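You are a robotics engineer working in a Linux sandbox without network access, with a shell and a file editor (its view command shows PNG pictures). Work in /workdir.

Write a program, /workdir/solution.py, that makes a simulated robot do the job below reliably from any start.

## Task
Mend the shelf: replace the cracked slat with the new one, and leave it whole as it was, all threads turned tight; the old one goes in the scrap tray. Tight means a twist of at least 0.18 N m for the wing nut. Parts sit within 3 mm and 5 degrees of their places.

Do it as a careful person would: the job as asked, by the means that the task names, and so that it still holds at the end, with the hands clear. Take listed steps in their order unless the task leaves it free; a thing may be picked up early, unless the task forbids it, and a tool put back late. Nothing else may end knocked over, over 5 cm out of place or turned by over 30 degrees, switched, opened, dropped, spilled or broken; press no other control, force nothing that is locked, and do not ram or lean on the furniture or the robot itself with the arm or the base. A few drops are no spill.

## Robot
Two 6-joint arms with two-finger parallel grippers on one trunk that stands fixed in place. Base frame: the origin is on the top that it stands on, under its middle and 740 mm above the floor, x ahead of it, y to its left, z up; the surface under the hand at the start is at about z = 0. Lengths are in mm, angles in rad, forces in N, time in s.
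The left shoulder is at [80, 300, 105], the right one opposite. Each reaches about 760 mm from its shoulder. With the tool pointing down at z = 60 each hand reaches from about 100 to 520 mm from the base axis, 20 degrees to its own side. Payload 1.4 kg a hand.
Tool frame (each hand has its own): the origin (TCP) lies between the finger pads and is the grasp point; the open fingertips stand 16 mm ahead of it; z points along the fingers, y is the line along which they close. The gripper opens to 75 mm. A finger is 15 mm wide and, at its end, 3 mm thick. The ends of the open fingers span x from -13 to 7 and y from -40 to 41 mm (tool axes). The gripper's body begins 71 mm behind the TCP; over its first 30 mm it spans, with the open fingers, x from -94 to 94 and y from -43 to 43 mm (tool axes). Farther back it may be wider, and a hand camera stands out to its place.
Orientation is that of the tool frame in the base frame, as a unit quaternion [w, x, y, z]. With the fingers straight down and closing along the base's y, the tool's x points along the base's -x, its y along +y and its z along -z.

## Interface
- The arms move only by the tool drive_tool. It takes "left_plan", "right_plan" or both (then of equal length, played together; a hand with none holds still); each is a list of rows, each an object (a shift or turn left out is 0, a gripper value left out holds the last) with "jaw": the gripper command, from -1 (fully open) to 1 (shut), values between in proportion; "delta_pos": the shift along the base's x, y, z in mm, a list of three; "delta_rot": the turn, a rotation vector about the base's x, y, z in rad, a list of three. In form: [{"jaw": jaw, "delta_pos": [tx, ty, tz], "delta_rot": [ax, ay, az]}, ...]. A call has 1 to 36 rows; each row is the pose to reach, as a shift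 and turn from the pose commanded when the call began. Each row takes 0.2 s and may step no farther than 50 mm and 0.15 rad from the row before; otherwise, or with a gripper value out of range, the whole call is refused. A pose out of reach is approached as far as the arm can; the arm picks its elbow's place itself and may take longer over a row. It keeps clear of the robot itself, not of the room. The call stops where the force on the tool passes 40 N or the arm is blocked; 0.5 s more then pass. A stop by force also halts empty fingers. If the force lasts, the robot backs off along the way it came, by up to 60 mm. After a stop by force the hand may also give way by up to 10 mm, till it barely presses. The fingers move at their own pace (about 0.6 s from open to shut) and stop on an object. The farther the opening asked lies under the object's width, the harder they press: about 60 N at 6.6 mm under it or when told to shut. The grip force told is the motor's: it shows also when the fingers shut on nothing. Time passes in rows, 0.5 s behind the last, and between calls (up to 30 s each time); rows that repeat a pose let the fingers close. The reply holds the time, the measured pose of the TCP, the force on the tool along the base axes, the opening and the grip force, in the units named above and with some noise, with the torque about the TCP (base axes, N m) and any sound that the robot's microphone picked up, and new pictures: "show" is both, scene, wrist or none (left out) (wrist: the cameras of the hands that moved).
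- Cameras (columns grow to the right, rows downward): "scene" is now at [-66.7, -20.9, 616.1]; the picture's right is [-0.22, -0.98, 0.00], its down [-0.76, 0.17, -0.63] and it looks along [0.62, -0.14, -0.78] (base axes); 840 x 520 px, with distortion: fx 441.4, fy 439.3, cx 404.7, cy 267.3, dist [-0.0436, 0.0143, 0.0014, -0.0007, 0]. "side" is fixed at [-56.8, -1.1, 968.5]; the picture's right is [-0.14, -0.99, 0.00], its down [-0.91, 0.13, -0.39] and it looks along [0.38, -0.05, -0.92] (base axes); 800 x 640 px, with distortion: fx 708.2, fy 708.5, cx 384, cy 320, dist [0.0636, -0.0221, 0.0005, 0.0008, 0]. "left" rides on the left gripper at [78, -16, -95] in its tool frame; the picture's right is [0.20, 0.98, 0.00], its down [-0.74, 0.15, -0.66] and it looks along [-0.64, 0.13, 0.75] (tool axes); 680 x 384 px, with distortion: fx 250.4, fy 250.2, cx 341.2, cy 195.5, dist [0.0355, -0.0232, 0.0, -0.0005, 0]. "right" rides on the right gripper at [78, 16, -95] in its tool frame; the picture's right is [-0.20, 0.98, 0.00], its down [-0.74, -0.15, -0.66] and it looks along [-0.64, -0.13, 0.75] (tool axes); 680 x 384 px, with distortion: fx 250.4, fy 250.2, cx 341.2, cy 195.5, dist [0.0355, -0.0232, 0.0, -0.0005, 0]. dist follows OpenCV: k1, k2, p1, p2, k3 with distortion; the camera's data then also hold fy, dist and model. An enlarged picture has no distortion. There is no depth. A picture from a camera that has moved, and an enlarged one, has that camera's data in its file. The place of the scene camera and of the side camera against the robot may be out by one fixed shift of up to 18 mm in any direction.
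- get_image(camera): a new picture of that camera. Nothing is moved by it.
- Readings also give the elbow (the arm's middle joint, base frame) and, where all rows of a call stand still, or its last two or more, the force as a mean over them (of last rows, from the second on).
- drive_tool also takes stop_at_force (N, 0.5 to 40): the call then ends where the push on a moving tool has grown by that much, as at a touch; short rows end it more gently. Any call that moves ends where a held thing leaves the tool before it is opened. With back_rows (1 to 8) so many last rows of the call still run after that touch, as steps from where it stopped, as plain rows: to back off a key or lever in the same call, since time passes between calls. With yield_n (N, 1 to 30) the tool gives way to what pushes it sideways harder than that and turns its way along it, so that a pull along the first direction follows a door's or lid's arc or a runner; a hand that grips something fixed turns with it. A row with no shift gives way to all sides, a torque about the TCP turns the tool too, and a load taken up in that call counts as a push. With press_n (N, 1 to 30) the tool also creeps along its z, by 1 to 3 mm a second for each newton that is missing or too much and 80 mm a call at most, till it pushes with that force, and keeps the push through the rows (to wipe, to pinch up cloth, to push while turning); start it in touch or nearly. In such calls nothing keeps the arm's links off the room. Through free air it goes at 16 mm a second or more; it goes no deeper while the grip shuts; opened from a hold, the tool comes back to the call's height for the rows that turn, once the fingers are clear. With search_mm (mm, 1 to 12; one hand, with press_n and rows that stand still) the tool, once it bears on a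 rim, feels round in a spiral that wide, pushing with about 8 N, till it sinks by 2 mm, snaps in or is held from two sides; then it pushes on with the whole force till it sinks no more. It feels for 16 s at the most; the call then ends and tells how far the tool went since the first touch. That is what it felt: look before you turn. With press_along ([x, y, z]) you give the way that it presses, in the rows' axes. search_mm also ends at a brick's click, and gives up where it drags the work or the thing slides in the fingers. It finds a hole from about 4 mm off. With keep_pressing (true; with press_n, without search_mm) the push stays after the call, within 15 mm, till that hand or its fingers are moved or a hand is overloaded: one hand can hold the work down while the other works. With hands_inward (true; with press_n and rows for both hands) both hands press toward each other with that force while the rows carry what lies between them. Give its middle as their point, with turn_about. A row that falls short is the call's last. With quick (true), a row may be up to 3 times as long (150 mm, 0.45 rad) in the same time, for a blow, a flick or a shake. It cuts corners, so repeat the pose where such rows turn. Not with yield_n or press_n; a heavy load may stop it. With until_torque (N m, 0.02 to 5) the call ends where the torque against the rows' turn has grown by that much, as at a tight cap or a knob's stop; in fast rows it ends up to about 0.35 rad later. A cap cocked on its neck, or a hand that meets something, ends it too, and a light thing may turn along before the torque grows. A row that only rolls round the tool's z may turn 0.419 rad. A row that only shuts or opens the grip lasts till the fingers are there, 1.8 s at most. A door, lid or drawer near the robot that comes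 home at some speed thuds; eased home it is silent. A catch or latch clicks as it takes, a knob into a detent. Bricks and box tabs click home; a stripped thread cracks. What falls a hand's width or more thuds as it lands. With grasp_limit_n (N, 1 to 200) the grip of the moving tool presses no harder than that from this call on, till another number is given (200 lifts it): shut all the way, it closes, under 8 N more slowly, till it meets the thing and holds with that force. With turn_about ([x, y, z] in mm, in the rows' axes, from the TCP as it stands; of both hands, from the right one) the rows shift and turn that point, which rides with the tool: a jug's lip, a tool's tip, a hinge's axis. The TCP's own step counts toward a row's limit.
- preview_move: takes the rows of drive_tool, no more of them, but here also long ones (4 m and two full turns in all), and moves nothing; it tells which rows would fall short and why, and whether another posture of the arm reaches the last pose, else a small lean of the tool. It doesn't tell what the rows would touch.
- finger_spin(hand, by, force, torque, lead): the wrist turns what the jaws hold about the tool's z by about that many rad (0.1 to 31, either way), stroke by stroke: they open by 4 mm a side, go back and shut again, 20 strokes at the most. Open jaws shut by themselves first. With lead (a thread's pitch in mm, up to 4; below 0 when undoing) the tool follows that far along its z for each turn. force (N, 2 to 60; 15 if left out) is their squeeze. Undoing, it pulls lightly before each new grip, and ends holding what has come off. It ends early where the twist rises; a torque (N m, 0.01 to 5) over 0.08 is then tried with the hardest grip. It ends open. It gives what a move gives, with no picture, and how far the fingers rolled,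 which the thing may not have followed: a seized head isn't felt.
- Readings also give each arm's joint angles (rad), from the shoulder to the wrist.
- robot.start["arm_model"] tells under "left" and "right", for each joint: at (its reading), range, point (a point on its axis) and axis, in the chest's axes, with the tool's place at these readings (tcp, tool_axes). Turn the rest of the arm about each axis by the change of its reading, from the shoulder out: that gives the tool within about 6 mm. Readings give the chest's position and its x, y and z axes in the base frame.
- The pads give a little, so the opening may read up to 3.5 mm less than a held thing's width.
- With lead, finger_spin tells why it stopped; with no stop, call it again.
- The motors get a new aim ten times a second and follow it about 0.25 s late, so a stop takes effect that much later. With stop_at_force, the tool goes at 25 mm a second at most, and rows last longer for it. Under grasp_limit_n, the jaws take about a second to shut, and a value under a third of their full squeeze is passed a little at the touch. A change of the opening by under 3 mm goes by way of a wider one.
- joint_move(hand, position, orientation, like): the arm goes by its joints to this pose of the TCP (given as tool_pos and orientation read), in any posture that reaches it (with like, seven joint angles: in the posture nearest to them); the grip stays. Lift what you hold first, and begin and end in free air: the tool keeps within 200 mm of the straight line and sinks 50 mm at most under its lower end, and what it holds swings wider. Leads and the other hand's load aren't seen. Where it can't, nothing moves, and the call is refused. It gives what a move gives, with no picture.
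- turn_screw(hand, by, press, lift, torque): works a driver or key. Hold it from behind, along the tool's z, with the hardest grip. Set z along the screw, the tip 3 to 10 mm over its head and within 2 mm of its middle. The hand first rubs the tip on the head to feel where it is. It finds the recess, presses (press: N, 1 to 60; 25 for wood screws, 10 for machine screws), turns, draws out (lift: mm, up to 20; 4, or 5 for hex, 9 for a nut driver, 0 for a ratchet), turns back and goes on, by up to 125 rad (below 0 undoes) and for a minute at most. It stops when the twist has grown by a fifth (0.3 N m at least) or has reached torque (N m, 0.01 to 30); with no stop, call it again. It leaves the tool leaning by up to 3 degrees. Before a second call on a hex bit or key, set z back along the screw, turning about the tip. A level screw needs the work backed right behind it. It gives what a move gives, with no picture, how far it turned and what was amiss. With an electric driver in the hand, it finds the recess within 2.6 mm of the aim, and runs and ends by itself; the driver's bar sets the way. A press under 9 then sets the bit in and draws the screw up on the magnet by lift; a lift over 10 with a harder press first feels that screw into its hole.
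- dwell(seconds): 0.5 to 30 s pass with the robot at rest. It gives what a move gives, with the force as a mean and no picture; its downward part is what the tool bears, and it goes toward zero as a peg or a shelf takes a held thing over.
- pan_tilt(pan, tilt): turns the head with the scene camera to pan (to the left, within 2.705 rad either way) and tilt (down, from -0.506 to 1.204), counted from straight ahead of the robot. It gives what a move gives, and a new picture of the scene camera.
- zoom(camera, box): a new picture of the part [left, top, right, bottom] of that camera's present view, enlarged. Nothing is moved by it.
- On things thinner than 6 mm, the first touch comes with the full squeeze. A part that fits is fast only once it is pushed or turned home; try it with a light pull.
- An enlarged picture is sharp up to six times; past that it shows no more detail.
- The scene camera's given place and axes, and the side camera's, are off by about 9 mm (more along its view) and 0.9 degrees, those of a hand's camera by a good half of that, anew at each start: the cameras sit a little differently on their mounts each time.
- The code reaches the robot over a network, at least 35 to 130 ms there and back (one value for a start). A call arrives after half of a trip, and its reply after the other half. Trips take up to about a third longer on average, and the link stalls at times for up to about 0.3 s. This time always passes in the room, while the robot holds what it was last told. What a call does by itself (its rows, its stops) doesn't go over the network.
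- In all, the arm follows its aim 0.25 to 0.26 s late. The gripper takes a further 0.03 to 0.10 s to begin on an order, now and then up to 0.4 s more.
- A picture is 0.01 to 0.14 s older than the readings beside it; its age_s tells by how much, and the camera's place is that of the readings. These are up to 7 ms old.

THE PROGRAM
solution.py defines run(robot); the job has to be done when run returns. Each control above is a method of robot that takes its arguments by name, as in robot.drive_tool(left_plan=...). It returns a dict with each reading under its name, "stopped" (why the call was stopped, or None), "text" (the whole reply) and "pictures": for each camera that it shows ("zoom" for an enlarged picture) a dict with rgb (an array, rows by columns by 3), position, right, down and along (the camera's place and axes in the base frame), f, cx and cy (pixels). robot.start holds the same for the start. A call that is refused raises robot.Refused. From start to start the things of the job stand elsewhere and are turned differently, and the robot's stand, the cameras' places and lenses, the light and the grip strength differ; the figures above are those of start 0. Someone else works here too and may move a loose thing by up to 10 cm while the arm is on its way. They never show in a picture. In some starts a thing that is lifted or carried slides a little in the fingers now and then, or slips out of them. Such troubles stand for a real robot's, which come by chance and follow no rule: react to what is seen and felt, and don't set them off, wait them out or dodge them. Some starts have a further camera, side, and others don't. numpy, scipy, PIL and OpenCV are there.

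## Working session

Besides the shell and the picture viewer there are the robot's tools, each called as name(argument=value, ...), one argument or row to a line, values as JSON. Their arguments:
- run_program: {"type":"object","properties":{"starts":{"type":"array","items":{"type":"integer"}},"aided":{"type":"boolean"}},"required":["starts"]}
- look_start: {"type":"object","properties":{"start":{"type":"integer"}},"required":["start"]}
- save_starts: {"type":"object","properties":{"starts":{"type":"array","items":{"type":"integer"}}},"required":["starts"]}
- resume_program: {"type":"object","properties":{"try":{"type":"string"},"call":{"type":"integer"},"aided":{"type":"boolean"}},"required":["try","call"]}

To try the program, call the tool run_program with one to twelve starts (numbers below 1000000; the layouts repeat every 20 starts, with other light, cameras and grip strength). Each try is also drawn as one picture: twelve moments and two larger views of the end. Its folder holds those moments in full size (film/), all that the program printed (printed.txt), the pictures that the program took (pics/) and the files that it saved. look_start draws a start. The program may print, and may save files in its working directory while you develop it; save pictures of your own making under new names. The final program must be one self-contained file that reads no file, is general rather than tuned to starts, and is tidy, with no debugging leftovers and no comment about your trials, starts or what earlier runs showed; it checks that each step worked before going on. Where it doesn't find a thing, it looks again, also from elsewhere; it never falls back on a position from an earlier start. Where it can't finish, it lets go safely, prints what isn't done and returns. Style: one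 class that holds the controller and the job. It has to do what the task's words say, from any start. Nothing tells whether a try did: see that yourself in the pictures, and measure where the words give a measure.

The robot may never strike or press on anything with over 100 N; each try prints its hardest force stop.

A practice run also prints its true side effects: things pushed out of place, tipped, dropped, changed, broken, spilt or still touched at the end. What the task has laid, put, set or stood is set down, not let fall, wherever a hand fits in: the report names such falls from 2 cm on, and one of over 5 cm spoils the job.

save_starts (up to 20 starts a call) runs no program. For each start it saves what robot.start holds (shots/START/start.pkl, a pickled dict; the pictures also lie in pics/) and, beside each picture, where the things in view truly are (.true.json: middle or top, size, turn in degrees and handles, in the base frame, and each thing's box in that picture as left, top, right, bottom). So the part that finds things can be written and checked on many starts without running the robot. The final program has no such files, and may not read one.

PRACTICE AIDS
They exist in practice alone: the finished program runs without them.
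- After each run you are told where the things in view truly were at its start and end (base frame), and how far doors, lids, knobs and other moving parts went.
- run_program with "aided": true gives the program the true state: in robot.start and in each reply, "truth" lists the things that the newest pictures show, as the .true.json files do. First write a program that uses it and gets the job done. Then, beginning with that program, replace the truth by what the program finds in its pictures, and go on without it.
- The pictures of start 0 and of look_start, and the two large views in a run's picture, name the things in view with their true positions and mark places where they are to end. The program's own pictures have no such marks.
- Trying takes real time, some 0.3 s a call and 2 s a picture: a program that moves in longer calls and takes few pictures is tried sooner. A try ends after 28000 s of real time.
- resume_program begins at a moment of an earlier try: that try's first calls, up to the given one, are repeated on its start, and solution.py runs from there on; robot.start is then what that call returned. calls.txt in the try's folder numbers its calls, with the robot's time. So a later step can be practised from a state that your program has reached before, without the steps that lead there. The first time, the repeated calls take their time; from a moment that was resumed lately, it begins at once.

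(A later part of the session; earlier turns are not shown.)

```bash
cd /workdir; cat src/c_look.py
```

```text
    # ------------------------------------------------------------ looking

    @staticmethod
    def finger_bodies(tool, gap):
        return [body(FINGERS[s], tool @ pose((0, s * gap / 2, 0))) for s in SIDES]

    def hand_bodies(self, arm):
        return self.finger_bodies(self.tool(arm), self.opening(arm)) + [body(PALM, self.tool(arm))]

    def arm_bodies(self, arm):
        joints = self.posture(arm, self.reading(arm)).places[:5]
        return [body(LINK, pose(point)) for a, b in zip(joints, joints[1:]) for point in np.linspace(a, b, 6)]

    def landmarks(self):
        return [self.frame] + [part for part in self.parts if part.seated]

    def scenery(self, subjects):
        return [thing for thing in [self.frame, self.table] + self.parts if all(thing is not subject for subject in subjects)]

    def bystanders(self, subjects):
        """Everything but the subjects: what may hide them or show behind them."""
        return self.scenery(subjects) + [piece for arm in self.arms for piece in self.hand_bodies(arm)]

    def clearance(self, points, part):
        """How high points are over whatever, other than the part, lies under them."""
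        return cast(ZENITH, unit(points - ZENITH), self.scenery([part]) + self.fixtures)[0] - norm(points - ZENITH, axis=1)

    def hand_picture(self, arm, point=None, enlarged=1.0):
        """A new view of a hand's camera, truly placed, enlarged round a point."""
        lens = arm.lens
        lens.pose = self.tool(arm) @ arm.mount
        if enlarged == 1.0:
            view = view_of(self.robot.get_image(camera=arm.name)["pictures"][arm.name])
        else:
            half = lens.size / enlarged / 2
            middle = np.clip(project(lens, point), half, lens.size - half)
            box = [int(edge) for edge in np.r_[middle - half, middle + half].round()]
            view = view_of(self.robot.zoom(camera=arm.name, box=box)["pictures"]["zoom"])
        view.pose = lens.pose
        return view

    def overviews(self):
        """New views of the table from the head, turned this way and that, and from the side camera if there is one."""
        for pan in (0.0, -0.45, 0.45):
            yield view_of(self.robot.pan_tilt(pan=pan, tilt=0.95)["pictures"]["scene"])
        if "side" in self.robot.start["pictures"]:
            yield view_of(self.robot.get_image(camera="side")["pictures"]["side"])

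    def calibrate_camera(self, arm):
        """Finds how the hand's camera truly sits, from the outline of the open fingers."""
        tool = self.tool(arm)
        view = self.hand_picture(arm, apply(tool, (0, 0, -15)), 1.6)
        fingers = [body(finger.shape[:3], finger.pose) for finger in self.finger_bodies(tool, self.opening(arm))]
        fit = best_fit(view, fingers, [], tool[:3, 3], spread(8, (0.6, 0.3, 0.6), tool[:3, :3]), True)
        if fit.share > 0.55:
            arm.mount = inv(nudged(tool, fit.step)) @ view.pose
        return fit.share > 0.55

    def look(self, arm, point=None, enlarged=1.0):
        """Takes a picture with the hand's camera and learns from the shelf in it where the hand truly is."""
        reading = self.reading(arm)
        travel = step_between(arm.last_look, reading)
        memory = 0.8 * np.exp(-norm(travel[:3]) / 100 - norm(travel[3:]))
        fading = np.r_[np.ones(len(ERROR_SIGMA)), np.full(6, memory)]
        arm.errors, arm.last_look = arm.errors * fading, reading
        arm.doubt = arm.doubt * np.outer(fading, fading) + np.diag(np.r_[0 * ERROR_SIGMA, PLAY_SIGMA] ** 2) * (1 - memory ** 2)
        view, terms = self.hand_picture(arm, point, enlarged), self.error_terms(arm, reading)
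        prior, marks = terms @ arm.doubt @ terms.T, self.landmarks()
        arguments = view, marks, self.bystanders(marks), self.tool(arm)[:3, 3]
        fit = best_fit(*arguments, prior + spread(0.5, 0.1), np.trace(prior[:3, :3]) > 9)
        if fit.share < 0.5:
            fit = max(fit, best_fit(*arguments, prior + spread(3, 0.7), True), key=lambda f: f.count)
        view.placed = fit.count > 60 and fit.share > (0.42 if fit.count < 250 else 0.3)
        if view.placed:
            information = inv(inv(fit.information + 1e-3 * inv(prior)) + spread(0.1, 0.05))
            arm.doubt = inv(inv(arm.doubt) + terms.T @ information @ terms)
            arm.errors = arm.errors - arm.doubt @ terms.T @ information @ fit.step
            view.pose = self.tool(arm) @ arm.mount
        view.doubt, view.hand = terms @ arm.doubt @ terms.T, self.hand_bodies(arm)
        if arm.held is not None:
            arm.held.pose = self.tool(arm) @ arm.grip
        return view

    def locate(self, arm, part, prior, loose=False):
        """Tells whether the hand's camera shows a part within the prior or, clearly better, near it; notes its pose."""
        point, held = apply(part.pose, (0, 0, 8)), part is arm.held
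        view = self.look(arm, point, 2.0 if part.small and distance_to([self.frame], [point]) == 0 else 1.0)
        others, prior, wider = self.bystanders([part]), prior + view.doubt * (not held), 25 * prior + view.doubt
        if part.small:
            view = self.hand_picture(arm, point, 3.5)
        fit = fit_shape(view, part.shape, part.pose, others, prior)
        if fit.share < 0.8:
            tool = self.tool(arm)
            swung = [pivoted(part.pose, apply(tool, (0, 0, PAD)), tool[:3, 1] * angle) for angle in np.arange(-0.8, 0.81, 0.1)]
            options = [fit_shape(view, part.shape, guess, others, 9 * prior) for guess in swung if held]
            other = max(options + [fit_shape(view, part.shape, part.pose, others, wider, True)], key=lambda f: f.share * (f.count > 20))
            if other.share > max(part.sure, fit.share + 0.15):
                fit = other
        if loose and not part.small:
            fit = fit_ends(view, part, fit, others, prior)
        found = fit.share > part.likely and fit.count > 20
        if found:
            part.pose = fit.pose
        return found

    # ------------------------------------------------------------ searching

    def fallen(self, part, where):
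        """The pose in which a part comes to rest when it drops straight down; a long one tips on what lies under it."""
        if part.shape is NUT and norm(where[:2, 3] - part.home[:2, 3]) < 10 and tilt_of(where) < 0.6:
            return pose((*part.home[:2, 3], np.clip(where[2, 3], COLLAR_Z, THREAD_Z)), where[:3, :3])
        if part.small:
            return raised(where, -self.clearance(apply(where, part.points), part).min())
        level, sole = levelled(where), part.points[part.points[:, 2] < 0.1] * (1 - 3 / part.size)
        rise, along, across = linprog((1, 0, 0), -np.c_[np.ones(len(sole)), sole[:, :2]], self.clearance(apply(level, sole), part),
                                      bounds=[(None, None), (-0.6, 0.6), (-0.6, 0.6)]).x
        return level @ pose((0, 0, rise), rot((across, -along, 0)))

    def surroundings(self):
        return self.fixtures + [link for arm in self.arms for link in self.arm_bodies(arm)]

    def on_table(self, view, part, region):
        """A score and a pose for the likeliest place of a flat part on the table."""
        others, yaws = self.bystanders([part, self.table]) + self.surroundings(), yaw_of(part.pose) + np.radians(np.arange(-90, 90, 6))
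        return find_flat(view, [body(part.shape, pose())], part.size, region, yaws, others)

    def believable(self, view, part, fit):
        """Whether a fit surely shows a part: whole, lying on something, and not another known thing."""
        twins = [other for other in self.parts if other is not part and other.shape is part.shape]
        return (fit.share > part.sure and fit.count > 20 and fit.pose[2, 3] < self.fallen(part, fit.pose)[2, 3] + 8
                and in_picture(view, project(view, apply(fit.pose, part.points))).mean() > (0.9 if part.small else 0.6)
                and all(norm(twin.pose[:2, 3] - fit.pose[:2, 3]) > 15 for twin in twins)
                and novelty(view, body(part.shape, fit.pose), self.bystanders([part])) > 0.35)

    def choose_pose(self, view, part, guesses, prior):
        """Tells whether a part shows near one of the guessed poses, the likeliest first; notes its pose."""
        others = self.bystanders([part])
        if len(guesses) > 5:
            guesses[1:] = sorted(guesses[1:], key=lambda guess: -fit_shape(view, part.shape, guess, others, prior).share)[:5]
        fits = [fit_shape(view, part.shape, guess, others, prior, True) for guess in guesses]
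        for fit in sorted(fits, key=lambda option: 0.05 * tilt_of(option.pose) - option.share):
            if self.believable(view, part, fit):
                part.pose = (fit if part.small else fit_ends(view, part, fit, others, prior)).pose
                return True
        return False

    def spot_long(self, view, part, place):
        """Tells whether a long part shows in its seat, on the table near a place, or on whatever lies at that place."""
        if norm(place[:2, 3] - part.home[:2, 3]) < 30:
            fit = fit_shape(view, part.shape, part.home, self.bystanders([part]), spread(0.5, 0.1))
            if fit.share > 0.7 and self.believable(view, part, fit):
                part.pose = fit.pose
                return True
        score, flat = self.on_table(view, part, (place[:2, 3], (240, 240)))
        return ((score > 0.5 and self.choose_pose(view, part, [flat], spread((7, 7, 0.3), (0.2, 0.2, 3)) + view.doubt))
                or self.choose_pose(view, part, [self.fallen(part, guess) for guess in (place, flat)], spread((12, 12, 3), (4, 4, 7))))

    def spot_small(self, arm, view, part, place):
        """Tells whether a small part shows, either way up, at a place or where the view has something unexplained."""
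        eye, middle = view.pose[:3, 3], np.array([0, 0, 0.4 * part.size[2]])
        strange = strange_spots(view, self.bystanders([part]), 8)
        strange = strange[cast(eye, unit(strange - eye), self.surroundings())[2] < 0][:5]
        attitudes = [rot_z(yaw_of(place) + yaw) for yaw in np.radians(np.arange(0, 180 if part.shape is NUT else 1, 30))]
        attitudes += [rot_z(yaw) @ tumble for yaw in np.radians(np.arange(0, 360, 30)) for tumble in part.tumbles]
        for point in [apply(self.fallen(part, place), middle), *sorted(strange, key=lambda p: norm(p - place[:3, 3]))]:
            guesses = [self.fallen(part, pose(point, axes) @ pose(-middle)) for axes in attitudes]
            if self.choose_pose(self.hand_picture(arm, point, 3.5), part, guesses, spread((7, 7, 3), (4, 4, 12))):
                return True
        return False

    def spot_tray(self, view, tray, place):
        """Tells whether the tray's colour shows near a place; notes its pose if that is clear, or new."""
        score, flat = self.on_table(view, tray, (place[:2, 3], (260, 240)))
        if score > (0.8 if norm(flat[:3, 3] - tray.pose[:3, 3]) < 18 else tray.sure):
            tray.pose = flat
        return score > tray.sure

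    def spot(self, arm, part, place):
        """Tells whether a part shows anywhere near a place in the hand's view; notes its pose."""
        view = self.look(arm)
        if part.shape is TRAY:
            return self.spot_tray(view, part, place)
        return self.spot_small(arm, view, part, place) if part.small else self.spot_long(view, part, place)

    def likely_places(self, part):
        """Where to look for a part: where it last was, where the overviews show its like, then all over the table."""
        if any(part is known for known in self.parts):
            yield from part.trail + [part.pose]
        if not part.small:
            self.withdraw()
            for view in self.overviews():
                view.pose = self.head @ view.pose
                score, guess = self.on_table(view, part, ((-30, 0), (320, 560)))
                if score > 0.3:
                    yield guess
        points = sorted(product((30, -160), (0, -170, -340, 170, 340), [0]), key=lambda point: norm(point - part.pose[:3, 3]))
        yield from map(pose, points)

    def hover_poses(self, arm, part, point, yaw):
        """Poses from which the hand's camera sees a part at a point, from three sides, clear of the fingers."""
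        bearing, broadside = self.bearing(arm, point), yaw + np.pi / 2 * (part.size[0] > part.size[1])
        for heading in bearing + wrap(broadside - bearing + np.radians([0, 60, -60]), np.pi):
            options = [pose(point, rot(rot_z(bearing) @ (0, -lean, 0)) @ hand_axes(heading, 0)) @ pose((0.42 * height - 40, 0, -height))
                       for height in ((104, 75) if part.small else (170, 135, 104, 75)) for lean in np.radians([0, 10, 20, 30, -15, -30])]
            yield from [tool for tool in options if self.room(arm, tool) > LEAST_ROOM][:1]

    def hover(self, part, place):
        """Tells whether a part shows from any side when a hand hovers over a place; notes its pose."""
        point = np.clip(place[:3, 3], (-260, -420, RAIL_Z), (BACK_X, 420, RAIL_Z))
        arm = min(self.arms, key=lambda a: norm(point - apply(self.base, a.foot)) - 60 * (a is self.working))
        for tool in self.hover_poses(arm, part, point, yaw_of(place)):
            self.engage(arm)
            self.travel(arm, tool, gap=OPEN)
            if self.spot(arm, part, place):
                return True
        return False

    def search(self, part, places=None):
        """Finds a part by hovering over one likely place after another.  What shows far off is looked at again from above."""
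        tried, last = [], part.pose
        for place in places or self.likely_places(part):
            if any(norm(place[:2, 3] - other) < 30 for other in tried):
                continue
            tried.append(place[:2, 3])
            for _ in range(3):
                if not self.hover(part, place):
                    break
                if norm(part.pose[:2, 3] - place[:2, 3]) < 45:
                    part.trail = []
                    return
                place, part.pose = part.pose, last
        if part.small and distance_to([self.frame], [last[:3, 3]]) == 0:
            part.pose = pose(np.clip(last[:3, 3], (-60, -120, 0), (60, 120, 0)))
        raise Setback(f"the {part.name} is not to be found")
```

```bash
cd /workdir; cat src/d_handle.py
```

```text
    # ------------------------------------------------------------ choosing arms, grips and places

    @staticmethod
    def aloft(part, where):
        """The pose raised so far that the part clears the studs."""
        return raised(where, STUD_Z + (8 if part.small else 19) - underside(part, where))

    def leeway(self, arm, part, where, hand):
        """The arm's least room when it holds a part, with the hand placed so on it, at a pose and above it."""
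        idle = next(other for other in self.arms if other is not arm)
        if norm(where[:2, 3] - idle.rest[:2, 3]) < 220 or norm(where[:2, 3] - apply(self.base, idle.foot)[:2]) < 220:
            return -1.0
        return min(self.room(arm, level @ hand) for level in (self.aloft(part, where), where))

    def snags(self, part, tool, gap):
        """How many points of the hand, at a pose, would be in something other than the part."""
        pieces = self.finger_bodies(tool, gap) + [body(PALM + HOUSING, tool)]
        points = np.vstack([apply(thing.pose, piece.points[::4]) for thing in pieces for piece in thing.shape])
        return (self.clearance(points, part) < -2.5).sum()

    def handiest(self, arm, part, goal, hand, least=LEAST_ROOM):
        """The cost and pose of the best way round to lay a part, held so, at a goal."""
        options = [(np.inf, goal)]
        for turn in part.turns:
            end = nudged(goal, np.r_[0, 0, 0, 0, 0, turn])
            room = self.leeway(arm, part, end, hand)
            if room > least and self.snags(part, end @ hand, 2 * min(part.size[:2]) + SLACK) < SNAGS:
                options.append(((0.03 if part.small else 0.3) * (turn != 0) - 0.1 * room, end))
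                if turn == 0:
                    break
        return min(options, key=lambda option: option[0])

    def plan_move(self, part, start, goal, arms=None, leans=(*LEANS, 0, *-LEANS[::2])):
        """The handiest arm and grip that take a part from one pose to another, or None."""
        plans = []
        for arm, hold in product(arms or self.arms, part.holds):
            for lean in leans:
                hand = hand_at(hold.point, hold.yaw, lean)
                room = self.leeway(arm, part, start, hand)
                snags = self.snags(part, start @ hand, hold.width + SLACK) if room > LEAST_ROOM else SNAGS
                cost = self.handiest(arm, part, goal, hand)[0] if snags < SNAGS else np.inf
                if cost < np.inf:
                    cost += (lean if lean > 0 else 0.6 - lean) + 0.007 * norm(hold.point[:2])
                    cost += 0.05 * snags + 0.03 * (arm is not self.working) - 0.2 * room
                    plans.append(SimpleNamespace(cost=cost, arm=arm, hand=hand, hold=hold))
                    break
        return min(plans, key=lambda plan: plan.cost, default=None)

    def plan_return(self, part, start):
        """The arm and grip that take a part from a pose back to its place, or None."""
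        if part.shape is NUT:
            return self.plan_move(part, start, start, [part.plan.arm], [part.plan.lean])
        return self.plan_move(part, start, part.home)

    def side_grips(self, part):
        """The arms and grips that can take a tumbled part, the fingertips down on what it lies on."""
        heading = np.arctan2(part.pose[1, 2], part.pose[0, 2])
        for hold, lean in product(part.side_holds, TIPPING_LEANS):
            point = apply(part.pose, hold.point)
            depth = (point[2] - underside(part, part.pose) - 3.5 - 2 * abs(lean)) / np.cos(lean)
            hand = inv(part.pose) @ hand_at(point, heading + hold.yaw, lean) @ pose((0, 0, depth))
            if self.snags(part, part.pose @ hand, hold.width + SLACK) < SNAGS / 2:
                for arm in self.arms:
                    if self.leeway(arm, part, part.pose, hand) > LEAST_ROOM:
                        yield SimpleNamespace(arm=arm, hand=hand, hold=hold)

    def plan_righting(self, part):
        """The grip and the free place with which a tumbled part is stood as nearly upright as can be."""
        options = [(plan, pose(axes=hand_axes(0, lean) @ plan.hand[:3, :3].T)) for plan in self.side_grips(part) for lean in TIPPING_LEANS]
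        spots = list(islice(self.free_spots(part, part.pose[:3, 3], 40), 8))
        for plan, attitude in sorted(options, key=lambda option: tilt_of(option[1]) + 0.05 * (option[0].arm is not self.working)):
            for spot in spots:
                goal = raised(spot @ attitude, -underside(part, attitude))
                if self.handiest(plan.arm, part, goal, plan.hand)[0] < np.inf:
                    return plan, berth(self.table, goal)
        raise Setback(f"the {part.name} lies where it cannot be gripped")

    def spacing(self, part, where):
        """How far a part at a pose is from the nearest other thing on the table."""
        others = [thing for thing in [self.frame] + self.parts + self.fixtures if thing is not part]
        return distance_to(others + [booking for booking in self.bookings if booking.part is not part], apply(where, part.points))

    def free_spots(self, part, near, margin=20):
        """Poses for a part on the table, a margin clear of everything; first those near a point and not under an arm."""
        points = np.array(list(product(range(-290, 61, 25), range(-425, 426, 25), [0])))
        cramped = sum(np.maximum(200 - norm((points - apply(self.base, arm.foot))[:, :2], axis=1), 0) for arm in self.arms)
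        order = np.argsort(norm(points - near, axis=1) + 4 * cramped)
        for point, yaw in product(points[order], np.radians([0] if part.small else [0, 90, 30, -30, 60, -60])):
            spot = pose(point, rot_z(yaw))
            if apply(inv(self.base) @ spot, part.points)[:, 0].min() > 50 and self.spacing(part, spot) > margin:
                yield spot

    def return_cost(self, part, start):
        """How awkward it is to take a part back from a pose, whichever way a nut's wings may point."""
        plans = [self.plan_return(part, start @ pose(axes=rot_z(turn))) for turn in ((0, np.pi / 2) if part.shape is NUT else (0,))]
        return max(plan.cost if plan else np.inf for plan in plans)

    def parking(self, part):
        """Free spots from which one arm can take a part back to its place; the roomy and handy ones first."""
        for margin, cost in ((35 if part.small else 20, self.return_cost(part, part.home) + 0.07), (20, np.inf)):
            spots = self.free_spots(part, np.array([-200, 0, 0]), margin)
            yield from (spot for spot in spots if self.return_cost(part, spot) < cost)

    def plan_stage(self, part, place):
        """The grip for a part and where to lay it: in its place or, if that takes two moves, at a stop on the way."""
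        if tumbled(part):
            return self.plan_righting(part)
        goal = self.goal_of(place)
        plan = self.plan_move(part, part.pose, goal)
        if plan:
            return plan, place
        if self.plan_move(part, part.pose, part.pose):
            for spot in self.free_spots(part, (part.pose[:3, 3] + goal[:3, 3]) / 2):
                plan = self.plan_move(part, part.pose, spot)
                if plan and self.plan_move(part, spot, goal):
                    return plan, berth(self.table, spot)
        raise Setback(f"the {part.name} is out of reach")

    def withdraw(self, but=None):
        """Takes the arms to their places of rest beside the shelf."""
        for arm in self.arms:
            if arm is not but and norm(step_between(self.tool(arm), arm.rest)[:3]) > 50:
                self.travel(arm, arm.rest, gap=OPEN)

    def engage(self, arm):
        """Gives the shelf over to one arm."""
        self.withdraw(but=arm)
        self.working = arm
        if not arm.ready:
            self.prepare(arm)

    def prepare(self, arm):
        """Learns where a hand and its camera truly are, from its fingers and from views of the shelf."""
        side, calibrated, arm.views = np.sign(arm.foot[1]), self.calibrate_camera(arm), []
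        for x, y, z, yaw in STATIONS:
            self.travel(arm, hand_at((x, y * side, z), np.radians(yaw * side), LEANS[0]), gap=OPEN)
            calibrated = calibrated or self.calibrate_camera(arm)
            if calibrated:
                arm.views += [view for view in [self.look(arm)] if view.placed]
            if len(arm.views) == 3:
                arm.ready = True
                return
        raise Setback(f"the {arm.name} hand's camera does not show the shelf")

    # ------------------------------------------------------------ handling parts

    def grasp(self, arm, part, width):
        """Shuts the fingers on a part and notes how it lies in the hand: the pads centre it between them."""
        self.send(arm, [arm.aim] * 2, gap=0)
        if abs(self.opening(arm) + 1 - width) > 3.5:
            raise Setback(f"the fingers missed the {part.name}")
        arm.held, arm.grip, arm.width = part, inv(self.tool(arm)) @ part.pose, self.opening(arm)
        if not part.small:
            arm.grip[:3, :3] = rot_z(-wrap(yaw_of(arm.grip[:3, :3] @ DOWN), np.pi / 2)) @ arm.grip[:3, :3]
        arm.grip[1, 3] -= apply(arm.grip, (0, 0, part.size[2] / 2))[1]
        arm.first_grip, part.seated = arm.grip, False

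    def let_go(self, arm):
        """Opens the fingers a little and rises clear."""
        arm.held = None
        self.send(arm, [arm.aim] * 2, gap=arm.gap or self.opening(arm) + SLACK)
        self.settle(arm, [self.eased(arm, raised(self.aimed(arm), 25))], pace=8)

    def lifts(self, arm, height):
        """Pulls gently, and tells whether the held part rose from the shelf.  If not, the pull is taken back."""
        start, errors, doubt = self.tool(arm), arm.errors, arm.doubt
        self.ease(arm, [raised(start, height)])
        if self.tool(arm)[2, 3] > start[2, 3] + 0.37 * height:
            self.look(arm)
        if self.tool(arm)[2, 3] > start[2, 3] + 0.37 * height:
            return True
        arm.errors, arm.doubt = errors, doubt
        self.ease(arm, [start])
        return False

    def pick(self, part, plan):
        arm = plan.arm
        self.engage(arm)
        self.travel(arm, raised(part.pose @ plan.hand, 45), gap=plan.hold.width + SLACK)
        play = 1.0 if part.seated else 2.0
        if not self.locate(arm, part, spread((play, play, 0.3), (0.2, 0.2, play)), not part.seated):
            raise Setback(f"the {part.name} is not where it was")
        if self.room(arm, part.pose @ plan.hand) < 0 or self.snags(part, part.pose @ plan.hand, arm.gap) > 2 * SNAGS:
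            raise Setback(f"the {part.name} needs another grip")
        self.reach(arm, raised(part.pose @ plan.hand, 18), 2.5)
        self.ease(arm, [part.pose @ plan.hand])
        if not self.locate(arm, part, spread((1, 1, 0.2), (0.2, 0.2, 1)), not part.seated):
            raise Setback(f"the {part.name} is not where it was")
        if norm(step_between(self.tool(arm), part.pose @ plan.hand)[:3]) > 1.6:
            self.reach(arm, part.pose @ plan.hand)
        self.grasp(arm, part, plan.hold.width)
        if not self.lifts(arm, 14):
            arm.held = None
            raise Setback(f"the {part.name} sticks")

    def see_grip(self, arm):
        """Finds how the held part now lies in the hand."""
        self.locate(arm, arm.held, spread((1.0, 0.2, 0.6), (0.4, 1.2, 0.4), self.tool(arm)[:3, :3]))
        arm.grip = inv(self.tool(arm)) @ arm.held.pose

    def carrying_pose(self, arm):
        return self.aloft(arm.held, arm.held.pose) @ inv(arm.grip)

    def hoist(self, arm):
        self.send(arm, self.path(arm, [self.eased(arm, self.carrying_pose(arm))], 6))
        self.see_grip(arm)

    def carry(self, arm, goal):
        """Carries the held part to above a goal, high enough however it hangs in the fingers."""
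        self.travel(arm, self.aloft(arm.held, goal) @ inv(arm.grip), self.carrying_pose(arm)[2, 3])
        self.see_grip(arm)

    @staticmethod
    def check_grip(arm):
        if norm(step_between(arm.first_grip, arm.grip)[3:]) > 0.12:
            raise Setback(f"the {arm.held.name} has turned in the fingers")

    def jiggle(self, arm, where, size):
        """Rubs the held part round a pose, so that it slips over a rim that it rests on."""
        turn = 0 if arm.held.small else 0.008
        phases = np.linspace(0, 4 * np.pi, 25)[1:]
        steps = [size * np.sin(a / 4) ** 0.5 * np.array([np.cos(a), np.sin(a), 0, 0, 0, turn * np.sin(2.5 * a)]) for a in phases]
        aims = self.path(arm, [nudged(where, step) @ inv(arm.grip) for step in steps])
        self.send(arm, aims + self.shiver(arm, aims[-1])[3:])

    def drift(self, arm, goal):
        """The level shift and turn that would bring the held part over the goal.  A tipped slat belongs towards its low end."""
        self.see_grip(arm)
        step, slope = step_between(arm.held.pose, goal) * (1, 1, 0, 0, 0, 1), arm.held.pose[0, 2]
        if arm.held.shape is SLAT and abs(slope) > 0.025:
            step[0] = 5 * np.sign(slope)
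        return step

    def insert(self, arm, goal):
        """Lowers the held part into a snug place, steering and jiggling it where it catches."""
        part, bias, sizes = arm.held, np.zeros(6), [9, 7, 5, 8, 6, 4, 6, 4, 3]
        height, most = part.pose[2, 3] - goal[2, 3], np.array([12 if part.shape is SLAT else 5, 5, 0, 0, 0, 0.03])
        while True:
            wanted = -5 if height < 4 else height - 9
            self.ease(arm, [nudged(raised(goal, wanted), bias) @ inv(arm.grip)])
            height = part.pose[2, 3] - goal[2, 3]
            if height < (3 if wanted == -5 else 1.5):
                return
            if height < max(wanted + 5, 3):
                bias = np.zeros(6)
            elif sizes:
                bias = np.clip(bias + 0.8 * self.drift(arm, goal), -most, most)
                self.jiggle(arm, nudged(raised(goal, height - 6), bias), sizes.pop())
                height = part.pose[2, 3] - goal[2, 3]
            else:
                raise Setback(f"the {part.name} does not go in")

    def touch_down(self, arm, goal):
        """Lowers the held part until it rests on something."""
        part = arm.held
        for wanted in np.arange(part.pose[2, 3] - goal[2, 3] - 9, -32, -7):
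            self.ease(arm, [raised(goal, wanted) @ inv(arm.grip)])
            if part.pose[2, 3] - goal[2, 3] > wanted + 4.5:
                break
        if part.pose[2, 3] - goal[2, 3] > 14:
            raise Setback(f"the {part.name} does not go down")

    @staticmethod
    def goal_of(place):
        return levelled(place.on.pose) @ place.offset

    def goal_in_grip(self, arm, place):
        """The pose in which the held part, as it now lies in the hand, can be laid in a place."""
        if place.snug:
            self.check_grip(arm)
        for least in (LEAST_ROOM, 0.02):
            cost, goal = self.handiest(arm, arm.held, self.goal_of(place), inv(arm.grip), least)
            if cost < np.inf:
                return goal
        raise Setback(f"the {arm.held.name} cannot reach its place in this grip")

    def place(self, arm, place):
        """Lays the held part in a place and lets it go."""
        part = arm.held
        self.hoist(arm)
        self.carry(arm, self.goal_in_grip(arm, place))
        if place.on is self.tray:
            if not self.spot(arm, self.tray, self.tray.pose):
                raise Setback("the scrap tray is not where it was")
            self.carry(arm, self.goal_in_grip(arm, place))
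        goal = self.goal_in_grip(arm, place)
        above = raised(goal, max(place.rim - goal[2, 3], 0) + 4)
        self.reach(arm, raised(above, 6) @ inv(arm.grip), np.inf, pace=15)
        if place.snug:
            self.see_grip(arm)
            self.reach(arm, above @ inv(arm.grip), 1.2, pace=12)
            self.insert(arm, goal)
        else:
            self.touch_down(arm, goal)
        self.let_go(arm)
        if not self.locate(arm, part, spread((1.5, 1.5, 0.6), (0.4, 0.4, 1.5))):
            raise Setback(f"the {part.name} does not lie as it was laid")

    def empty_hand(self):
        """Lays down what the working hand still holds, on a free spot near by, and rises clear."""
        arm, part, tried = self.working, self.working.held, []
        for spot in self.free_spots(part, part.pose[:3, 3]) if part else ():
            if arm.held is None or len(tried) == 3:
                break
            if all(norm(spot[:3, 3] - other) > 80 for other in tried) and self.handiest(arm, part, spot, inv(arm.grip))[0] < np.inf:
                tried.append(spot[:3, 3])
                try:
                    if underside(part, part.pose) < STUD_Z and not self.lifts(arm, 12):
                        break
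                    return self.place(arm, berth(self.table, spot))
                except Setback as setback:
                    print(f"While freeing the hand: {setback}.")
        if arm.held is not None:
            self.ease(arm, [raised(self.tool(arm), -max(0, self.clearance(apply(part.pose, part.points), part).min()))])
        return self.let_go(arm)

    def move(self, part, place):
        """Takes a part one stage towards a place and tells whether that went well.  If not, it finds the part again."""
        plan, stage = (None, place) if self.working.held else self.plan_stage(part, place)
        try:
            if plan:
                self.pick(part, plan)
            self.place(self.working, stage)
            laid = True
        except Setback as setback:
            print(f"Looking again: {setback}.")
            self.empty_hand()
            self.search(part)
            laid = False
        if stage.on is self.tray:
            self.search(self.tray)
        return laid

    def lies_in(self, part, place):
        miss = inv(self.goal_of(place)) @ part.pose
        turn = 0 if part.small else abs(wrap(yaw_of(miss), np.pi))
        level = abs(miss[2, 3]) < (2.5 if place.snug else 8) and tilt_of(miss) * max(part.size) < (3.5 if place.snug else 9)
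        return level and tilt_of(miss) < 0.09 and norm(miss[:2, 3]) < place.slack and turn * max(part.size) < place.slack + 1

    def bring(self, part, place):
        for _ in range(ATTEMPTS):
            if (self.move(part, place) or not place.snug) and self.lies_in(part, place):
                return
        raise Setback(f"the {part.name} does not get to its place")

    def is_parked(self, part):
        """Whether a part stands on the open table, ready to be taken back to its place."""
        standing = part is not self.working.held and part.pose[2, 3] < 7 and tilt_of(part.pose) < (0.25 if part.small else 0.06)
        return standing and self.spacing(part, part.pose) > 10 and self.plan_return(part, part.pose) is not None

    def set_aside(self, part):
        """Parks a part on the table, unless it is parked already; each try goes to another spot."""
        spots = islice(self.parking(part), ATTEMPTS)
        while not self.is_parked(part):
            spot = next(spots, None)
            if spot is None:
                raise Setback(f"the {part.name} cannot be laid aside")
            self.move(part, berth(self.table, spot))
        self.bookings = [booking for booking in self.bookings if booking.part is not part]
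```

```bash
cd /workdir; cat src/e_nut.py src/f_job.py; cat dev/dbg.py
```

```text
    # ------------------------------------------------------------ turning the wing nuts

    def plan_turning(self, nut):
        """The arm, lean and range of the hand's yaw for work on a nut on its stud."""
        yaws, plans = np.radians(np.arange(-115, 116, 5)), []
        for arm, lean in product(self.arms, LEANS):
            points = [apply(nut.home, (0, 0, z)) for z in (6, 28)]
            usable = [yaw for yaw in yaws if all(self.room(arm, hand_at(point, yaw, lean)) > LEAST_ROOM for point in points)]
            if len(usable) > 12:
                span = usable[-1] - usable[0]
                cost = lean + 3 * max(0, 1.9 - span) - 0.1 * span
                plans.append(SimpleNamespace(cost=cost, arm=arm, lean=lean, middle=usable[0] + span / 2, span=span))
        if not plans:
            raise Setback("a wing nut is out of reach")
        return min(plans, key=lambda plan: plan.cost)

    def see_nut(self, arm, nut):
        """Tells whether a nut sits squarely on its stud; notes how high, and how its wings stand."""
        seat = np.r_[nut.home[:2, 3], np.clip(nut.pose[2, 3], COLLAR_Z, THREAD_Z)]
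        view, others = self.look(arm, seat + (0, 0, 8), 2.2), self.bystanders([nut])
        for rise, turn, play in product((0, -2.5, 2.5), np.radians([0, 20, -20, 40, -40, 60, -60, 80, -80]), (0.4, 1.2)):
            guess = pose(seat + (0, 0, rise), rot_z(yaw_of(nut.pose) + turn))
            fit = fit_shape(view, NUT, guess, others, spread((play, play, 0.8), (0.3, 0.3, 8)))
            if fit.share > nut.sure:
                nut.pose = fit.pose
                return True
        return False

    def on_stud(self, nut, plan):
        """Looks from above whether a nut is on its stud; if it is not, finds where it is."""
        for yaw in plan.middle + plan.span * np.array([0, 0.3]):
            if norm(nut.pose[:2, 3] - nut.home[:2, 3]) > 15:
                break
            self.engage(plan.arm)
            self.travel(plan.arm, hand_at(apply(nut.home, (0, 0, 40)), yaw, plan.lean), gap=WING_GAP)
            if self.see_nut(plan.arm, nut):
                return True
            self.search(nut)
        return False

    @staticmethod
    def screwing(nut, tool, angle, pitch=PITCH):
        """Tool poses that turn about the nut's axis and follow its thread."""
        axis, angles = pose(nut.pose[:3, 3]), np.linspace(0, angle, int(abs(angle) / 0.13) + 2)[1:]
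        return [axis @ pose((0, 0, pitch * a / (2 * np.pi)), rot_z(a)) @ inv(axis) @ tool for a in angles]

    def grip_on_stud(self, nut, plan, way):
        """Grips a nut, by its hub or its wings, for the longest stroke that way.  Returns that stroke."""
        arm, first, wings = plan.arm, plan.middle - way * plan.span / 2, None
        for _ in range(4):
            if wings is None or abs(wrap(yaw_of(nut.pose) - wings)) > 0.1:
                wings = yaw_of(nut.pose)
                lost, hold = min(((max((way * (wings + hold.yaw - first) + 0.1) % (2 * np.pi) - 0.1, 0), hold)
                                  for hold in HUB_HOLDS + WING_HOLDS), key=lambda option: option[0])
            elif norm(apply(self.tool(arm), (0, 0, PAD)) - nut.pose[:3, 3] - hold.point) < 3:
                break
            start = hand_at(nut.pose[:3, 3] + hold.point, first + way * lost, plan.lean)
            self.settle(arm, self.screwing(nut, self.aimed(arm), self.turn_between(arm, self.aimed(arm), start), 0) + [start])
            arm.aim = self.reading(arm)
            if not self.see_nut(arm, nut):
                raise Setback("the wing nut does not show on its stud")
        self.grasp(arm, nut, hold.width)
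        return way * (plan.span - lost)

    def twist(self, arm, angle, **options):
        return self.send(arm, self.path(arm, self.screwing(arm.held, self.tool(arm), angle)), **options)

    def release_nut(self, arm):
        arm.held = None
        self.send(arm, [arm.aim] * 2, gap=WING_GAP)

    def work_nut(self, nut, plan, way, turn):
        """Grips a nut and turns it, stroke after stroke.  Tells whether a turn ended the work, or the nut left its stud."""
        for _ in range(ATTEMPTS):
            if not self.on_stud(nut, plan):
                return False
            try:
                for _ in range(45):
                    if turn(self.grip_on_stud(nut, plan, way)):
                        return True
                    self.release_nut(plan.arm)
                break
            except Setback as setback:
                print(f"Looking again: {setback}.")
                self.release_nut(plan.arm)
        raise Setback("a wing nut does not turn as it should")

    def unscrew(self, nut, plan):
        """Turns a nut until it comes off, as a rule in the hand."""
        strokes = []

        def turn(stroke):
            self.twist(plan.arm, stroke)
            strokes.append(stroke)
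            height = max(nut.pose[2, 3], COLLAR_Z + PITCH * sum(strokes) / (2 * np.pi))
            return height > THREAD_Z - 0.3 and self.lifts(plan.arm, 9)

        self.work_nut(nut, plan, 1, turn)

    def start_nut(self, nut, plan):
        """Sets a nut on its stud and turns it under a light push until the thread holds it."""
        arm, grip = plan.arm, self.plan_return(nut, nut.pose)
        self.pick(nut, grip)
        self.hoist(arm)
        goal = pose((*nut.home[:2, 3], THREAD_Z), rot_z(plan.middle + plan.span / 2 - grip.hold.yaw))
        for size in (4, 5, 6, 7):
            self.check_grip(arm)
            self.carry(arm, goal)
            self.check_grip(arm)
            self.reach(arm, raised(goal, 4.5) @ inv(arm.grip), 1.2)
            self.ease(arm, [raised(goal, -5) @ inv(arm.grip)])
            self.jiggle(arm, nudged(raised(goal, -5), 0.8 * self.drift(arm, goal)), size)
            self.ease(arm, self.screwing(nut, raised(self.tool(arm), -5), -plan.span))
            if not self.lifts(arm, 9):
                return self.release_nut(arm)
        raise Setback("the wing nut does not take the thread")

    def tighten(self, nut, plan):
        """Runs a nut down, then turns it by small steps until the twist is well over what is asked."""
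        arm, running, stops = plan.arm, [0.1], []

        def turn(stroke):
            if stops and stops[-1] < COLLAR_Z + 1.8:
                return self.draw_tight(arm, stroke, np.median(running) + 2 * TIGHT)
            if "torque" in (self.twist(arm, stroke, until_torque=0.25) or ""):
                stops.append(nut.pose[2, 3])
            else:
                running.append(self.torque(arm))
            return len(stops) > 4

        if not self.work_nut(nut, plan, -1, turn):
            raise Setback("the wing nut came off its stud")
        self.release_nut(arm)
        if not self.on_stud(nut, plan) or nut.pose[2, 3] > COLLAR_Z + 1.8 or len(stops) > 4:
            raise Setback("the wing nut binds before it is down")

    def draw_tight(self, arm, stroke, torque):
        """Tells whether the held nut withstood that torque within the stroke."""
        for _ in range(int(abs(stroke) / 0.05)):
            self.send(arm, self.path(arm, self.screwing(arm.held, self.aimed(arm), -0.05)) * 3)
            if self.torque(arm) > torque:
                self.send(arm, self.path(arm, [self.tool(arm)]))
                return True
        return False

    # ------------------------------------------------------------ the job

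    def find_shelf(self):
        """Finds the shelf in an overview, and from then on reckons in its frame."""
        marks = self.landmarks()
        for view in chain([view_of(self.robot.start["pictures"]["scene"])], self.overviews()):
            score, guess = find_flat(view, marks, (135, 185, 36), ((380, 0), (300, 500)), np.radians(np.arange(-30, 31, 5)), [])
            moved = [body(mark.shape, guess @ mark.pose) for mark in marks]
            fit = best_fit(view, moved, [], guess[:3, 3], spread(12, 2), True)
            if score > 0.5 and fit.share > 0.35:
                break
        else:
            raise Setback("the shelf is not to be found")
        shelf = nudged(guess, fit.step)
        self.head, self.base = inv(shelf), inv(pose(shelf[:3, 3] * (1, 1, 0), rot_z(yaw_of(shelf))))
        self.fixtures = [sized_body(LEAFLET, pose((BACK_X + 105, 0, 0))), sized_body(POST, self.base)]
        for arm in self.arms:
            self.fixtures.append(sized_body(MOUNT, self.base @ pose(arm.foot * (1, 1, 0))))
            arm.aim = arm.last_look = self.reading(arm)
            foot, side = apply(self.base, arm.foot), np.sign(arm.foot[1])
            bearing = side * np.arcsin(np.clip((390 - side * foot[1]) / 280, 0, 0.9))
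            arm.rest = hand_at(foot * (1, 1, 0) + rot_z(bearing) @ (280, 0, 125), bearing, 0.15)

    def find_cracked_slat(self):
        """Finds the slat with a crack in the views of one hand or, failing that, of both."""
        shares = np.zeros(len(self.slats))
        for arm in sorted(self.arms, key=lambda a: norm(apply(self.base, a.foot))):
            self.engage(arm)
            for view in arm.views:
                shares += [crack_share(view, slat, self.scenery([slat]) + view.hand) for slat in self.slats]
            second, first = np.sort(shares)[-2:]
            if first > 0.01 + 2 * second:
                self.old_slat = self.slats[shares.argmax()]
                self.old_slat.shape, self.old_slat.name = OLD_SLAT, "cracked slat"
                return
        raise Setback("no slat shows a crack")

    def find_loose(self, name, home):
        part = new_part(name, home)
        self.search(part)
        self.parts.append(part)
        return part

    def survey(self):
        """Finds all things, plans the work on the nuts, and books room on the table for the long parts."""
        self.find_shelf()
        self.withdraw()
        self.find_cracked_slat()
        self.tray = self.find_loose("scrap tray", (0, 0, 0))
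        self.new_slat = self.find_loose("slat", self.old_slat.home[:3, 3])
        self.slats = [self.new_slat if slat is self.old_slat else slat for slat in self.slats]
        for nut in self.nuts:
            nut.plan = self.plan_turning(nut)
        self.scrap = berth(self.tray, pose((0, 0, TRAY_Z)), rim=self.tray.size[2] + 6, slack=45)
        self.bookings = [sized_body(SLAT, self.goal_of(self.plan_stage(self.old_slat, self.scrap)[1]), part=self.old_slat)]
        for batten in self.battens[::-1]:
            self.bookings += [sized_body(BATTEN, spot, part=batten) for spot in islice(self.parking(batten), 1)]

    def take_apart(self):
        """Takes off the nuts, collars and battens, as far as they are on, and parks them on the table."""
        for part in self.nuts + self.collars + self.battens:
            if not part.trapped:
                if part.shape is NUT:
                    self.unscrew(part, part.plan)
                self.set_aside(part)

    def scrap_old_slat(self):
        if not self.lies_in(self.old_slat, self.scrap):
            self.bring(self.old_slat, self.scrap)

    def fish_out(self):
        """Takes out one slat after another until what has fallen between them can be picked up."""
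        for part in self.nuts + self.collars:
            places = [part.pose]
            while part.trapped:
                try:
                    self.search(part, places if any(slat.seated for slat in self.slats) else None)
                    self.set_aside(part)
                    part.trapped = False
                except Setback:
                    seated = [slat for slat in self.slats if slat.seated]
                    if not seated:
                        raise
                    slat = min(seated, key=lambda s: norm(s.pose[:3, 3] - part.pose[:3, 3]))
                    self.set_aside(slat)
                    places = [part.pose, slat.home]

    def seat(self, part, rim):
        if not part.seated:
            self.bring(part, berth(self.frame, part.home, rim, slack=9, snug=True))
            part.pose, part.seated = part.home, True

    def put_in_slats(self):
        for slat in self.slats:
            self.seat(slat, RAIL_Z)

    def put_back_battens_and_collars(self):
        for part in self.battens[::-1] + self.collars[::-1]:
            self.seat(part, STUD_Z)

    def fasten(self, nut):
        """Screws a nut on tight; whenever that goes wrong, it is taken off and laid aside for a new start."""
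        for _ in range(ATTEMPTS):
            self.set_aside(nut)
            try:
                self.start_nut(nut, nut.plan)
                return self.tighten(nut, nut.plan)
            except Setback as setback:
                print(f"Starting again: {setback}.")
                self.empty_hand()
                self.search(nut)
                self.unscrew(nut, nut.plan)
        raise Setback("a wing nut does not go on")

    def fasten_nuts(self):
        for nut in self.nuts[::-1]:
            self.fasten(nut)

    def mend(self):
        """Does the steps in turn.  If a part falls between the slats, the shelf is opened again to get it out."""
        steps = [("finding the things", self.survey),
                 ("taking off the wing nuts, collars and battens", self.take_apart),
                 ("laying the cracked slat in the scrap tray", self.scrap_old_slat),
                 ("picking up what fell into the frame", self.fish_out),
                 ("putting in the new slat", self.put_in_slats),
                 ("putting back the battens and collars", self.put_back_battens_and_collars),
                 ("tightening the wing nuts", self.fasten_nuts),
                 ("taking the hands clear", self.withdraw)]
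        done, reopenings = 0, 3
        while done < len(steps):
            try:
                steps[done][1]()
                done += 1
            except (Setback, self.robot.Refused) as reason:
                for part in self.nuts + self.collars:
                    part.trapped = (np.abs(part.pose[:2, 3]) < (80, 140)).all()
                if not (reopenings and any(part.trapped for part in self.parts)):
                    print(f"Stopped: {reason}.  Not done: {'; '.join(name for name, _ in steps[done:])}.")
                    return self.stand_down()
                print(f"Opening the shelf: {reason}.")
                done, reopenings = 1, reopenings - 1
        return print("The shelf is mended.")

    def stand_down(self):
        try:
            self.empty_hand()
            self.withdraw()
        except (Setback, self.robot.Refused) as reason:
            print(f"The hands are not clear: {reason}.")


def run(robot):
    ShelfMender(robot).mend()


import pickle, time
np.set_printoptions(suppress=True, precision=1, linewidth=200)
DEG = np.array([1, 1, 1, 57.3, 57.3, 57.3])
SHAPES = ('FRAME', 'SLAT', 'OLD_SLAT', 'BATTEN', 'COLLAR', 'NUT', 'TRAY', 'TABLE')
FITS = []
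_best_fit = best_fit


def best_fit(*a):
    FITS.append(_best_fit(*a))
    return FITS[-1]


def fits():
    s = ' '.join('%.2f/%d' % (f.share, f.count) for f in (FITS if len(FITS) < 4 else sorted(FITS, key=lambda f: -f.share)[:3]))
    FITS.clear()
    return s


def show(T):
    return '[%.1f %.1f %.1f y%.1f t%.1f]' % (*T[:3, 3], np.degrees(yaw_of(T)), np.degrees(tilt_of(T)))


class Tap:
    def __init__(self, robot, outer):
        self.__dict__.update(r=robot, o=outer, calls=0, start=robot.start, Refused=robot.Refused)

    def __getattr__(self, k):
        def f(**kw):
            self.calls += 1
            r = getattr(self.r, k)(**kw)
            if 'truth' in r: self.o.readings['truth'] = r['truth']
            if r.get('pictures'): self.o.raw = list(r['pictures'].values())[0]
            odd = [l for l in r['text'].split('\n') if 'sound' in l or 'heard' in l or 'short' in l or (k == 'drive_tool' and not l.startswith(('time', 'left_', 'right_', 'chest', 'head', 'left joints', 'right joints', 'stopped', 'truth')))]
            if r.get('stopped') or odd: self.o.say('!!', k, r.get('stopped'), odd)
            return r
        return f


def traced(name, after=None, top=False):
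    def f(self, *a, **k):
        if top and self.depth == 0:
            self.op += 1
            if self.op < self.skip: return
            self.checkpoint(self.op)
        self.depth += 1
        if after is None: self.say('>', name, *[x.name for x in a if hasattr(x, 'name')])
        try:
            r = getattr(ShelfMender, name)(self, *a, **k)
            if after: self.say('<', name, getattr(r, 'name', r), after(self, *a, **k))
        except Setback as e:
            if not hasattr(e, 'told'): self.say('!! SETBACK in', name, e); e.told = 1
            raise
        finally:
            self.depth -= 1
        return r
    return f


def heldinfo(s, arm, *a, **k):
    return '%s gap %.1f F %s Tz %.2f' % (s.about(arm.held) if arm.held else '', s.opening(arm), np.array(s.readings[arm.name + '_ft_force']), s.torque(arm))


class Debug(ShelfMender):
    n = depth = op = skip = 0
    save = True

    def __init__(self, robot):
        super().__init__(Tap(robot, self))
        f = [t for t in robot.start.get('truth', []) if t['name'] == 'shelf frame']
        self.F0 = np.array(f[0]['centre']) * (1, 1, 0) if f else np.zeros(3)

    def say(self, *a):
        with open('log.txt', 'a') as f: print('%d %ds' % (self.robot.calls, self.readings['time']) + ' ' * self.depth, *a, file=f)

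    def truth(self, name, near):
        T = self.readings.get('truth') or []
        c = [(np.r_[(np.array(t['centre']) - self.F0)[:2], t['foot_top_z'][0]], t['yaw'] + 90, t['tilt']) for t in T if name in t['name'] and 'centre' in t and 'tilt' in t]
        return '%s y%d t%d' % min(c, key=lambda a: norm(a[0] - near)) if c else ''

    def about(self, part):
        return show(part.pose) + ' true ' + self.truth(part.name, part.pose[:3, 3])

    def hand_picture(self, *a):
        v = super().hand_picture(*a)
        self.n += 1
        v.n = self.n
        self.view = v
        return v

    def dump(self, v, tag):
        if not self.save: return
        ps = self.parts + ([tag] if hasattr(tag, 'name') and all(tag is not p for p in self.parts) else [])
        if hasattr(tag, 'name'): tag = [p is tag for p in ps].index(True)
        parts = [([k for k in SHAPES if globals()[k] is p.shape][0], p.pose, p.seated) for p in ps]
        d = dict(v.__dict__, rgb=cv2.imencode('.png', self.raw['rgb'])[1], parts=parts, hands=[(self.tool(a), self.opening(a)) for a in self.arms], truth=self.readings.get('truth'), F0=self.F0,
                 readings=[self.reading(a) for a in self.arms], tag=tag, base=self.base, hand=None)
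        pickle.dump(d, open(f'v{v.n:03d}.pkl', 'wb'))

    def look(self, arm, point=None, enlarged=1.0):
        before = self.tool(arm); fits()
        v = super().look(arm, point, enlarged)
        self.say(f'  look v{v.n} {arm.name[0]} x{enlarged} {v.placed}', fits(), step_between(before, self.tool(arm)) * DEG)
        self.dump(v, 'look')
        return v

    def locate(self, arm, part, *a):
        r = super().locate(arm, part, *a)
        self.say(f'  fit v{self.n} {part.name} {r}', fits(), self.about(part))
        self.dump(self.view, part)
        return r

    def choose_pose(self, v, part, guesses, prior):
        r = super().choose_pose(v, part, guesses, prior)
        self.say(f'  choose v{v.n} {part.name} {r}', fits(), 'guess', show(guesses[0]), self.about(part))
        self.dump(v, part)
        return r

    def on_table(self, *a):
        r = super().on_table(*a)
        self.say('  on_table %.2f' % r[0], show(r[1]))
        return r

    def see_nut(self, arm, nut):
        r = super().see_nut(arm, nut)
        self.say(f'  nut v{self.n} {r}', fits(), self.about(nut))
        self.dump(self.view, nut)
        return r

    def calibrate_camera(self, arm):
        fits()
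        r = super().calibrate_camera(arm)
        self.say(f'  cal v{self.n} {r}', fits(), arm.mount[:3, 3])
        self.view.pose = self.tool(arm) @ arm.mount
        self.dump(self.view, 'cal')
        return r

    reach = traced('reach', lambda s, arm, t, *a, **k: step_between(t, s.tool(arm)) * DEG)
    ease = traced('ease', lambda s, arm, t: str(step_between(t[-1], s.tool(arm)) * DEG) + heldinfo(s, arm))
    twist = traced('twist', lambda s, arm, angle, **k: '%d ' % np.degrees(angle) + heldinfo(s, arm))
    for _n in ('grasp', 'jiggle', 'hoist', 'lifts', 'draw_tight', 'carry'):
        locals()[_n] = traced(_n, heldinfo)
    for _n in ('pick', 'place', 'prepare', 'start_nut', 'tighten', 'search', 'empty_hand', 'plan_righting', 'fish_out'):
        locals()[_n] = traced(_n)
    for _n in ('survey', 'unscrew', 'set_aside', 'scrap_old_slat', 'seat', 'fasten'):
        locals()[_n] = traced(_n, top=True)

    def checkpoint(self, k):
        """state at step k, for resume_program at call self.robot.calls"""
        shapes = {id(globals()[n]): n for n in SHAPES}
        for a in self.arms: a.views = []

        class P(pickle.Pickler):
            def persistent_id(s, o): return shapes.get(id(o))
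        with open(f'cp{k:02d}_call{self.robot.calls}.pkl', 'wb') as f:
            P(f).dump(dict({a: b for a, b in self.__dict__.items() if a not in ('robot', 'view', 'raw')}, _calls=self.robot.calls))
        self.say('== checkpoint', k)

    @classmethod
    def restore(cls, robot, blob):
        import io

        class U(pickle.Unpickler):
            def persistent_load(s, n): return globals()[n]
        self = cls.__new__(cls)
        self.__dict__.update(U(io.BytesIO(blob)).load())
        self.robot = Tap(robot, self)
        self.robot.calls = self._calls
        self.skip, self.op = self.op, 0
        self.readings.update({k: v for k, v in robot.start.items() if k != 'pictures'})
        return self


def run(robot):
    Debug(robot).mend()
```

```bash
cd /workdir; grep -n "checkpoint\|SETBACK" runs/012_start36/log.txt | tail -30; cat runs/012_start36/printed.txt
```

```text
1:0 0s == checkpoint 1
25:27 93s == checkpoint 2
117:130 370s == checkpoint 3
131:143 395s == checkpoint 4
279:310 753s == checkpoint 5
293:323 776s == checkpoint 6
318:347 824s == checkpoint 7
343:371 868s == checkpoint 8
370:391 918s == checkpoint 9
396:415 981s == checkpoint 10
437:449 1070s == checkpoint 11
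439:449 1070s == checkpoint 12
469:474 1137s   !! SETBACK in place the slat does not lie as it was laid
481:482 1164s   !! SETBACK in pick the slat is not where it was
490:488 1185s   !! SETBACK in pick the slat is not where it was
499:494 1206s   !! SETBACK in pick the slat is not where it was
508:500 1227s   !! SETBACK in pick the slat is not where it was
517:506 1249s   !! SETBACK in pick the slat is not where it was
526:512 1270s   !! SETBACK in pick the slat is not where it was
535:518 1291s   !! SETBACK in pick the slat is not where it was
541:522 1303s  !! SETBACK in seat the slat does not get to its place
Looking again: the slat does not lie as it was laid.
Looking again: the slat is not where it was.
Looking again: the slat is not where it was.
Looking again: the slat is not where it was.
Looking again: the slat is not where it was.
Looking again: the slat is not where it was.
Looking again: the slat is not where it was.
Looking again: the slat is not where it was.
Stopped: the slat does not get to its place.  Not done: putting in the new slat; putting back the battens and collars; tightening the wing nuts; taking the hands clear.
```

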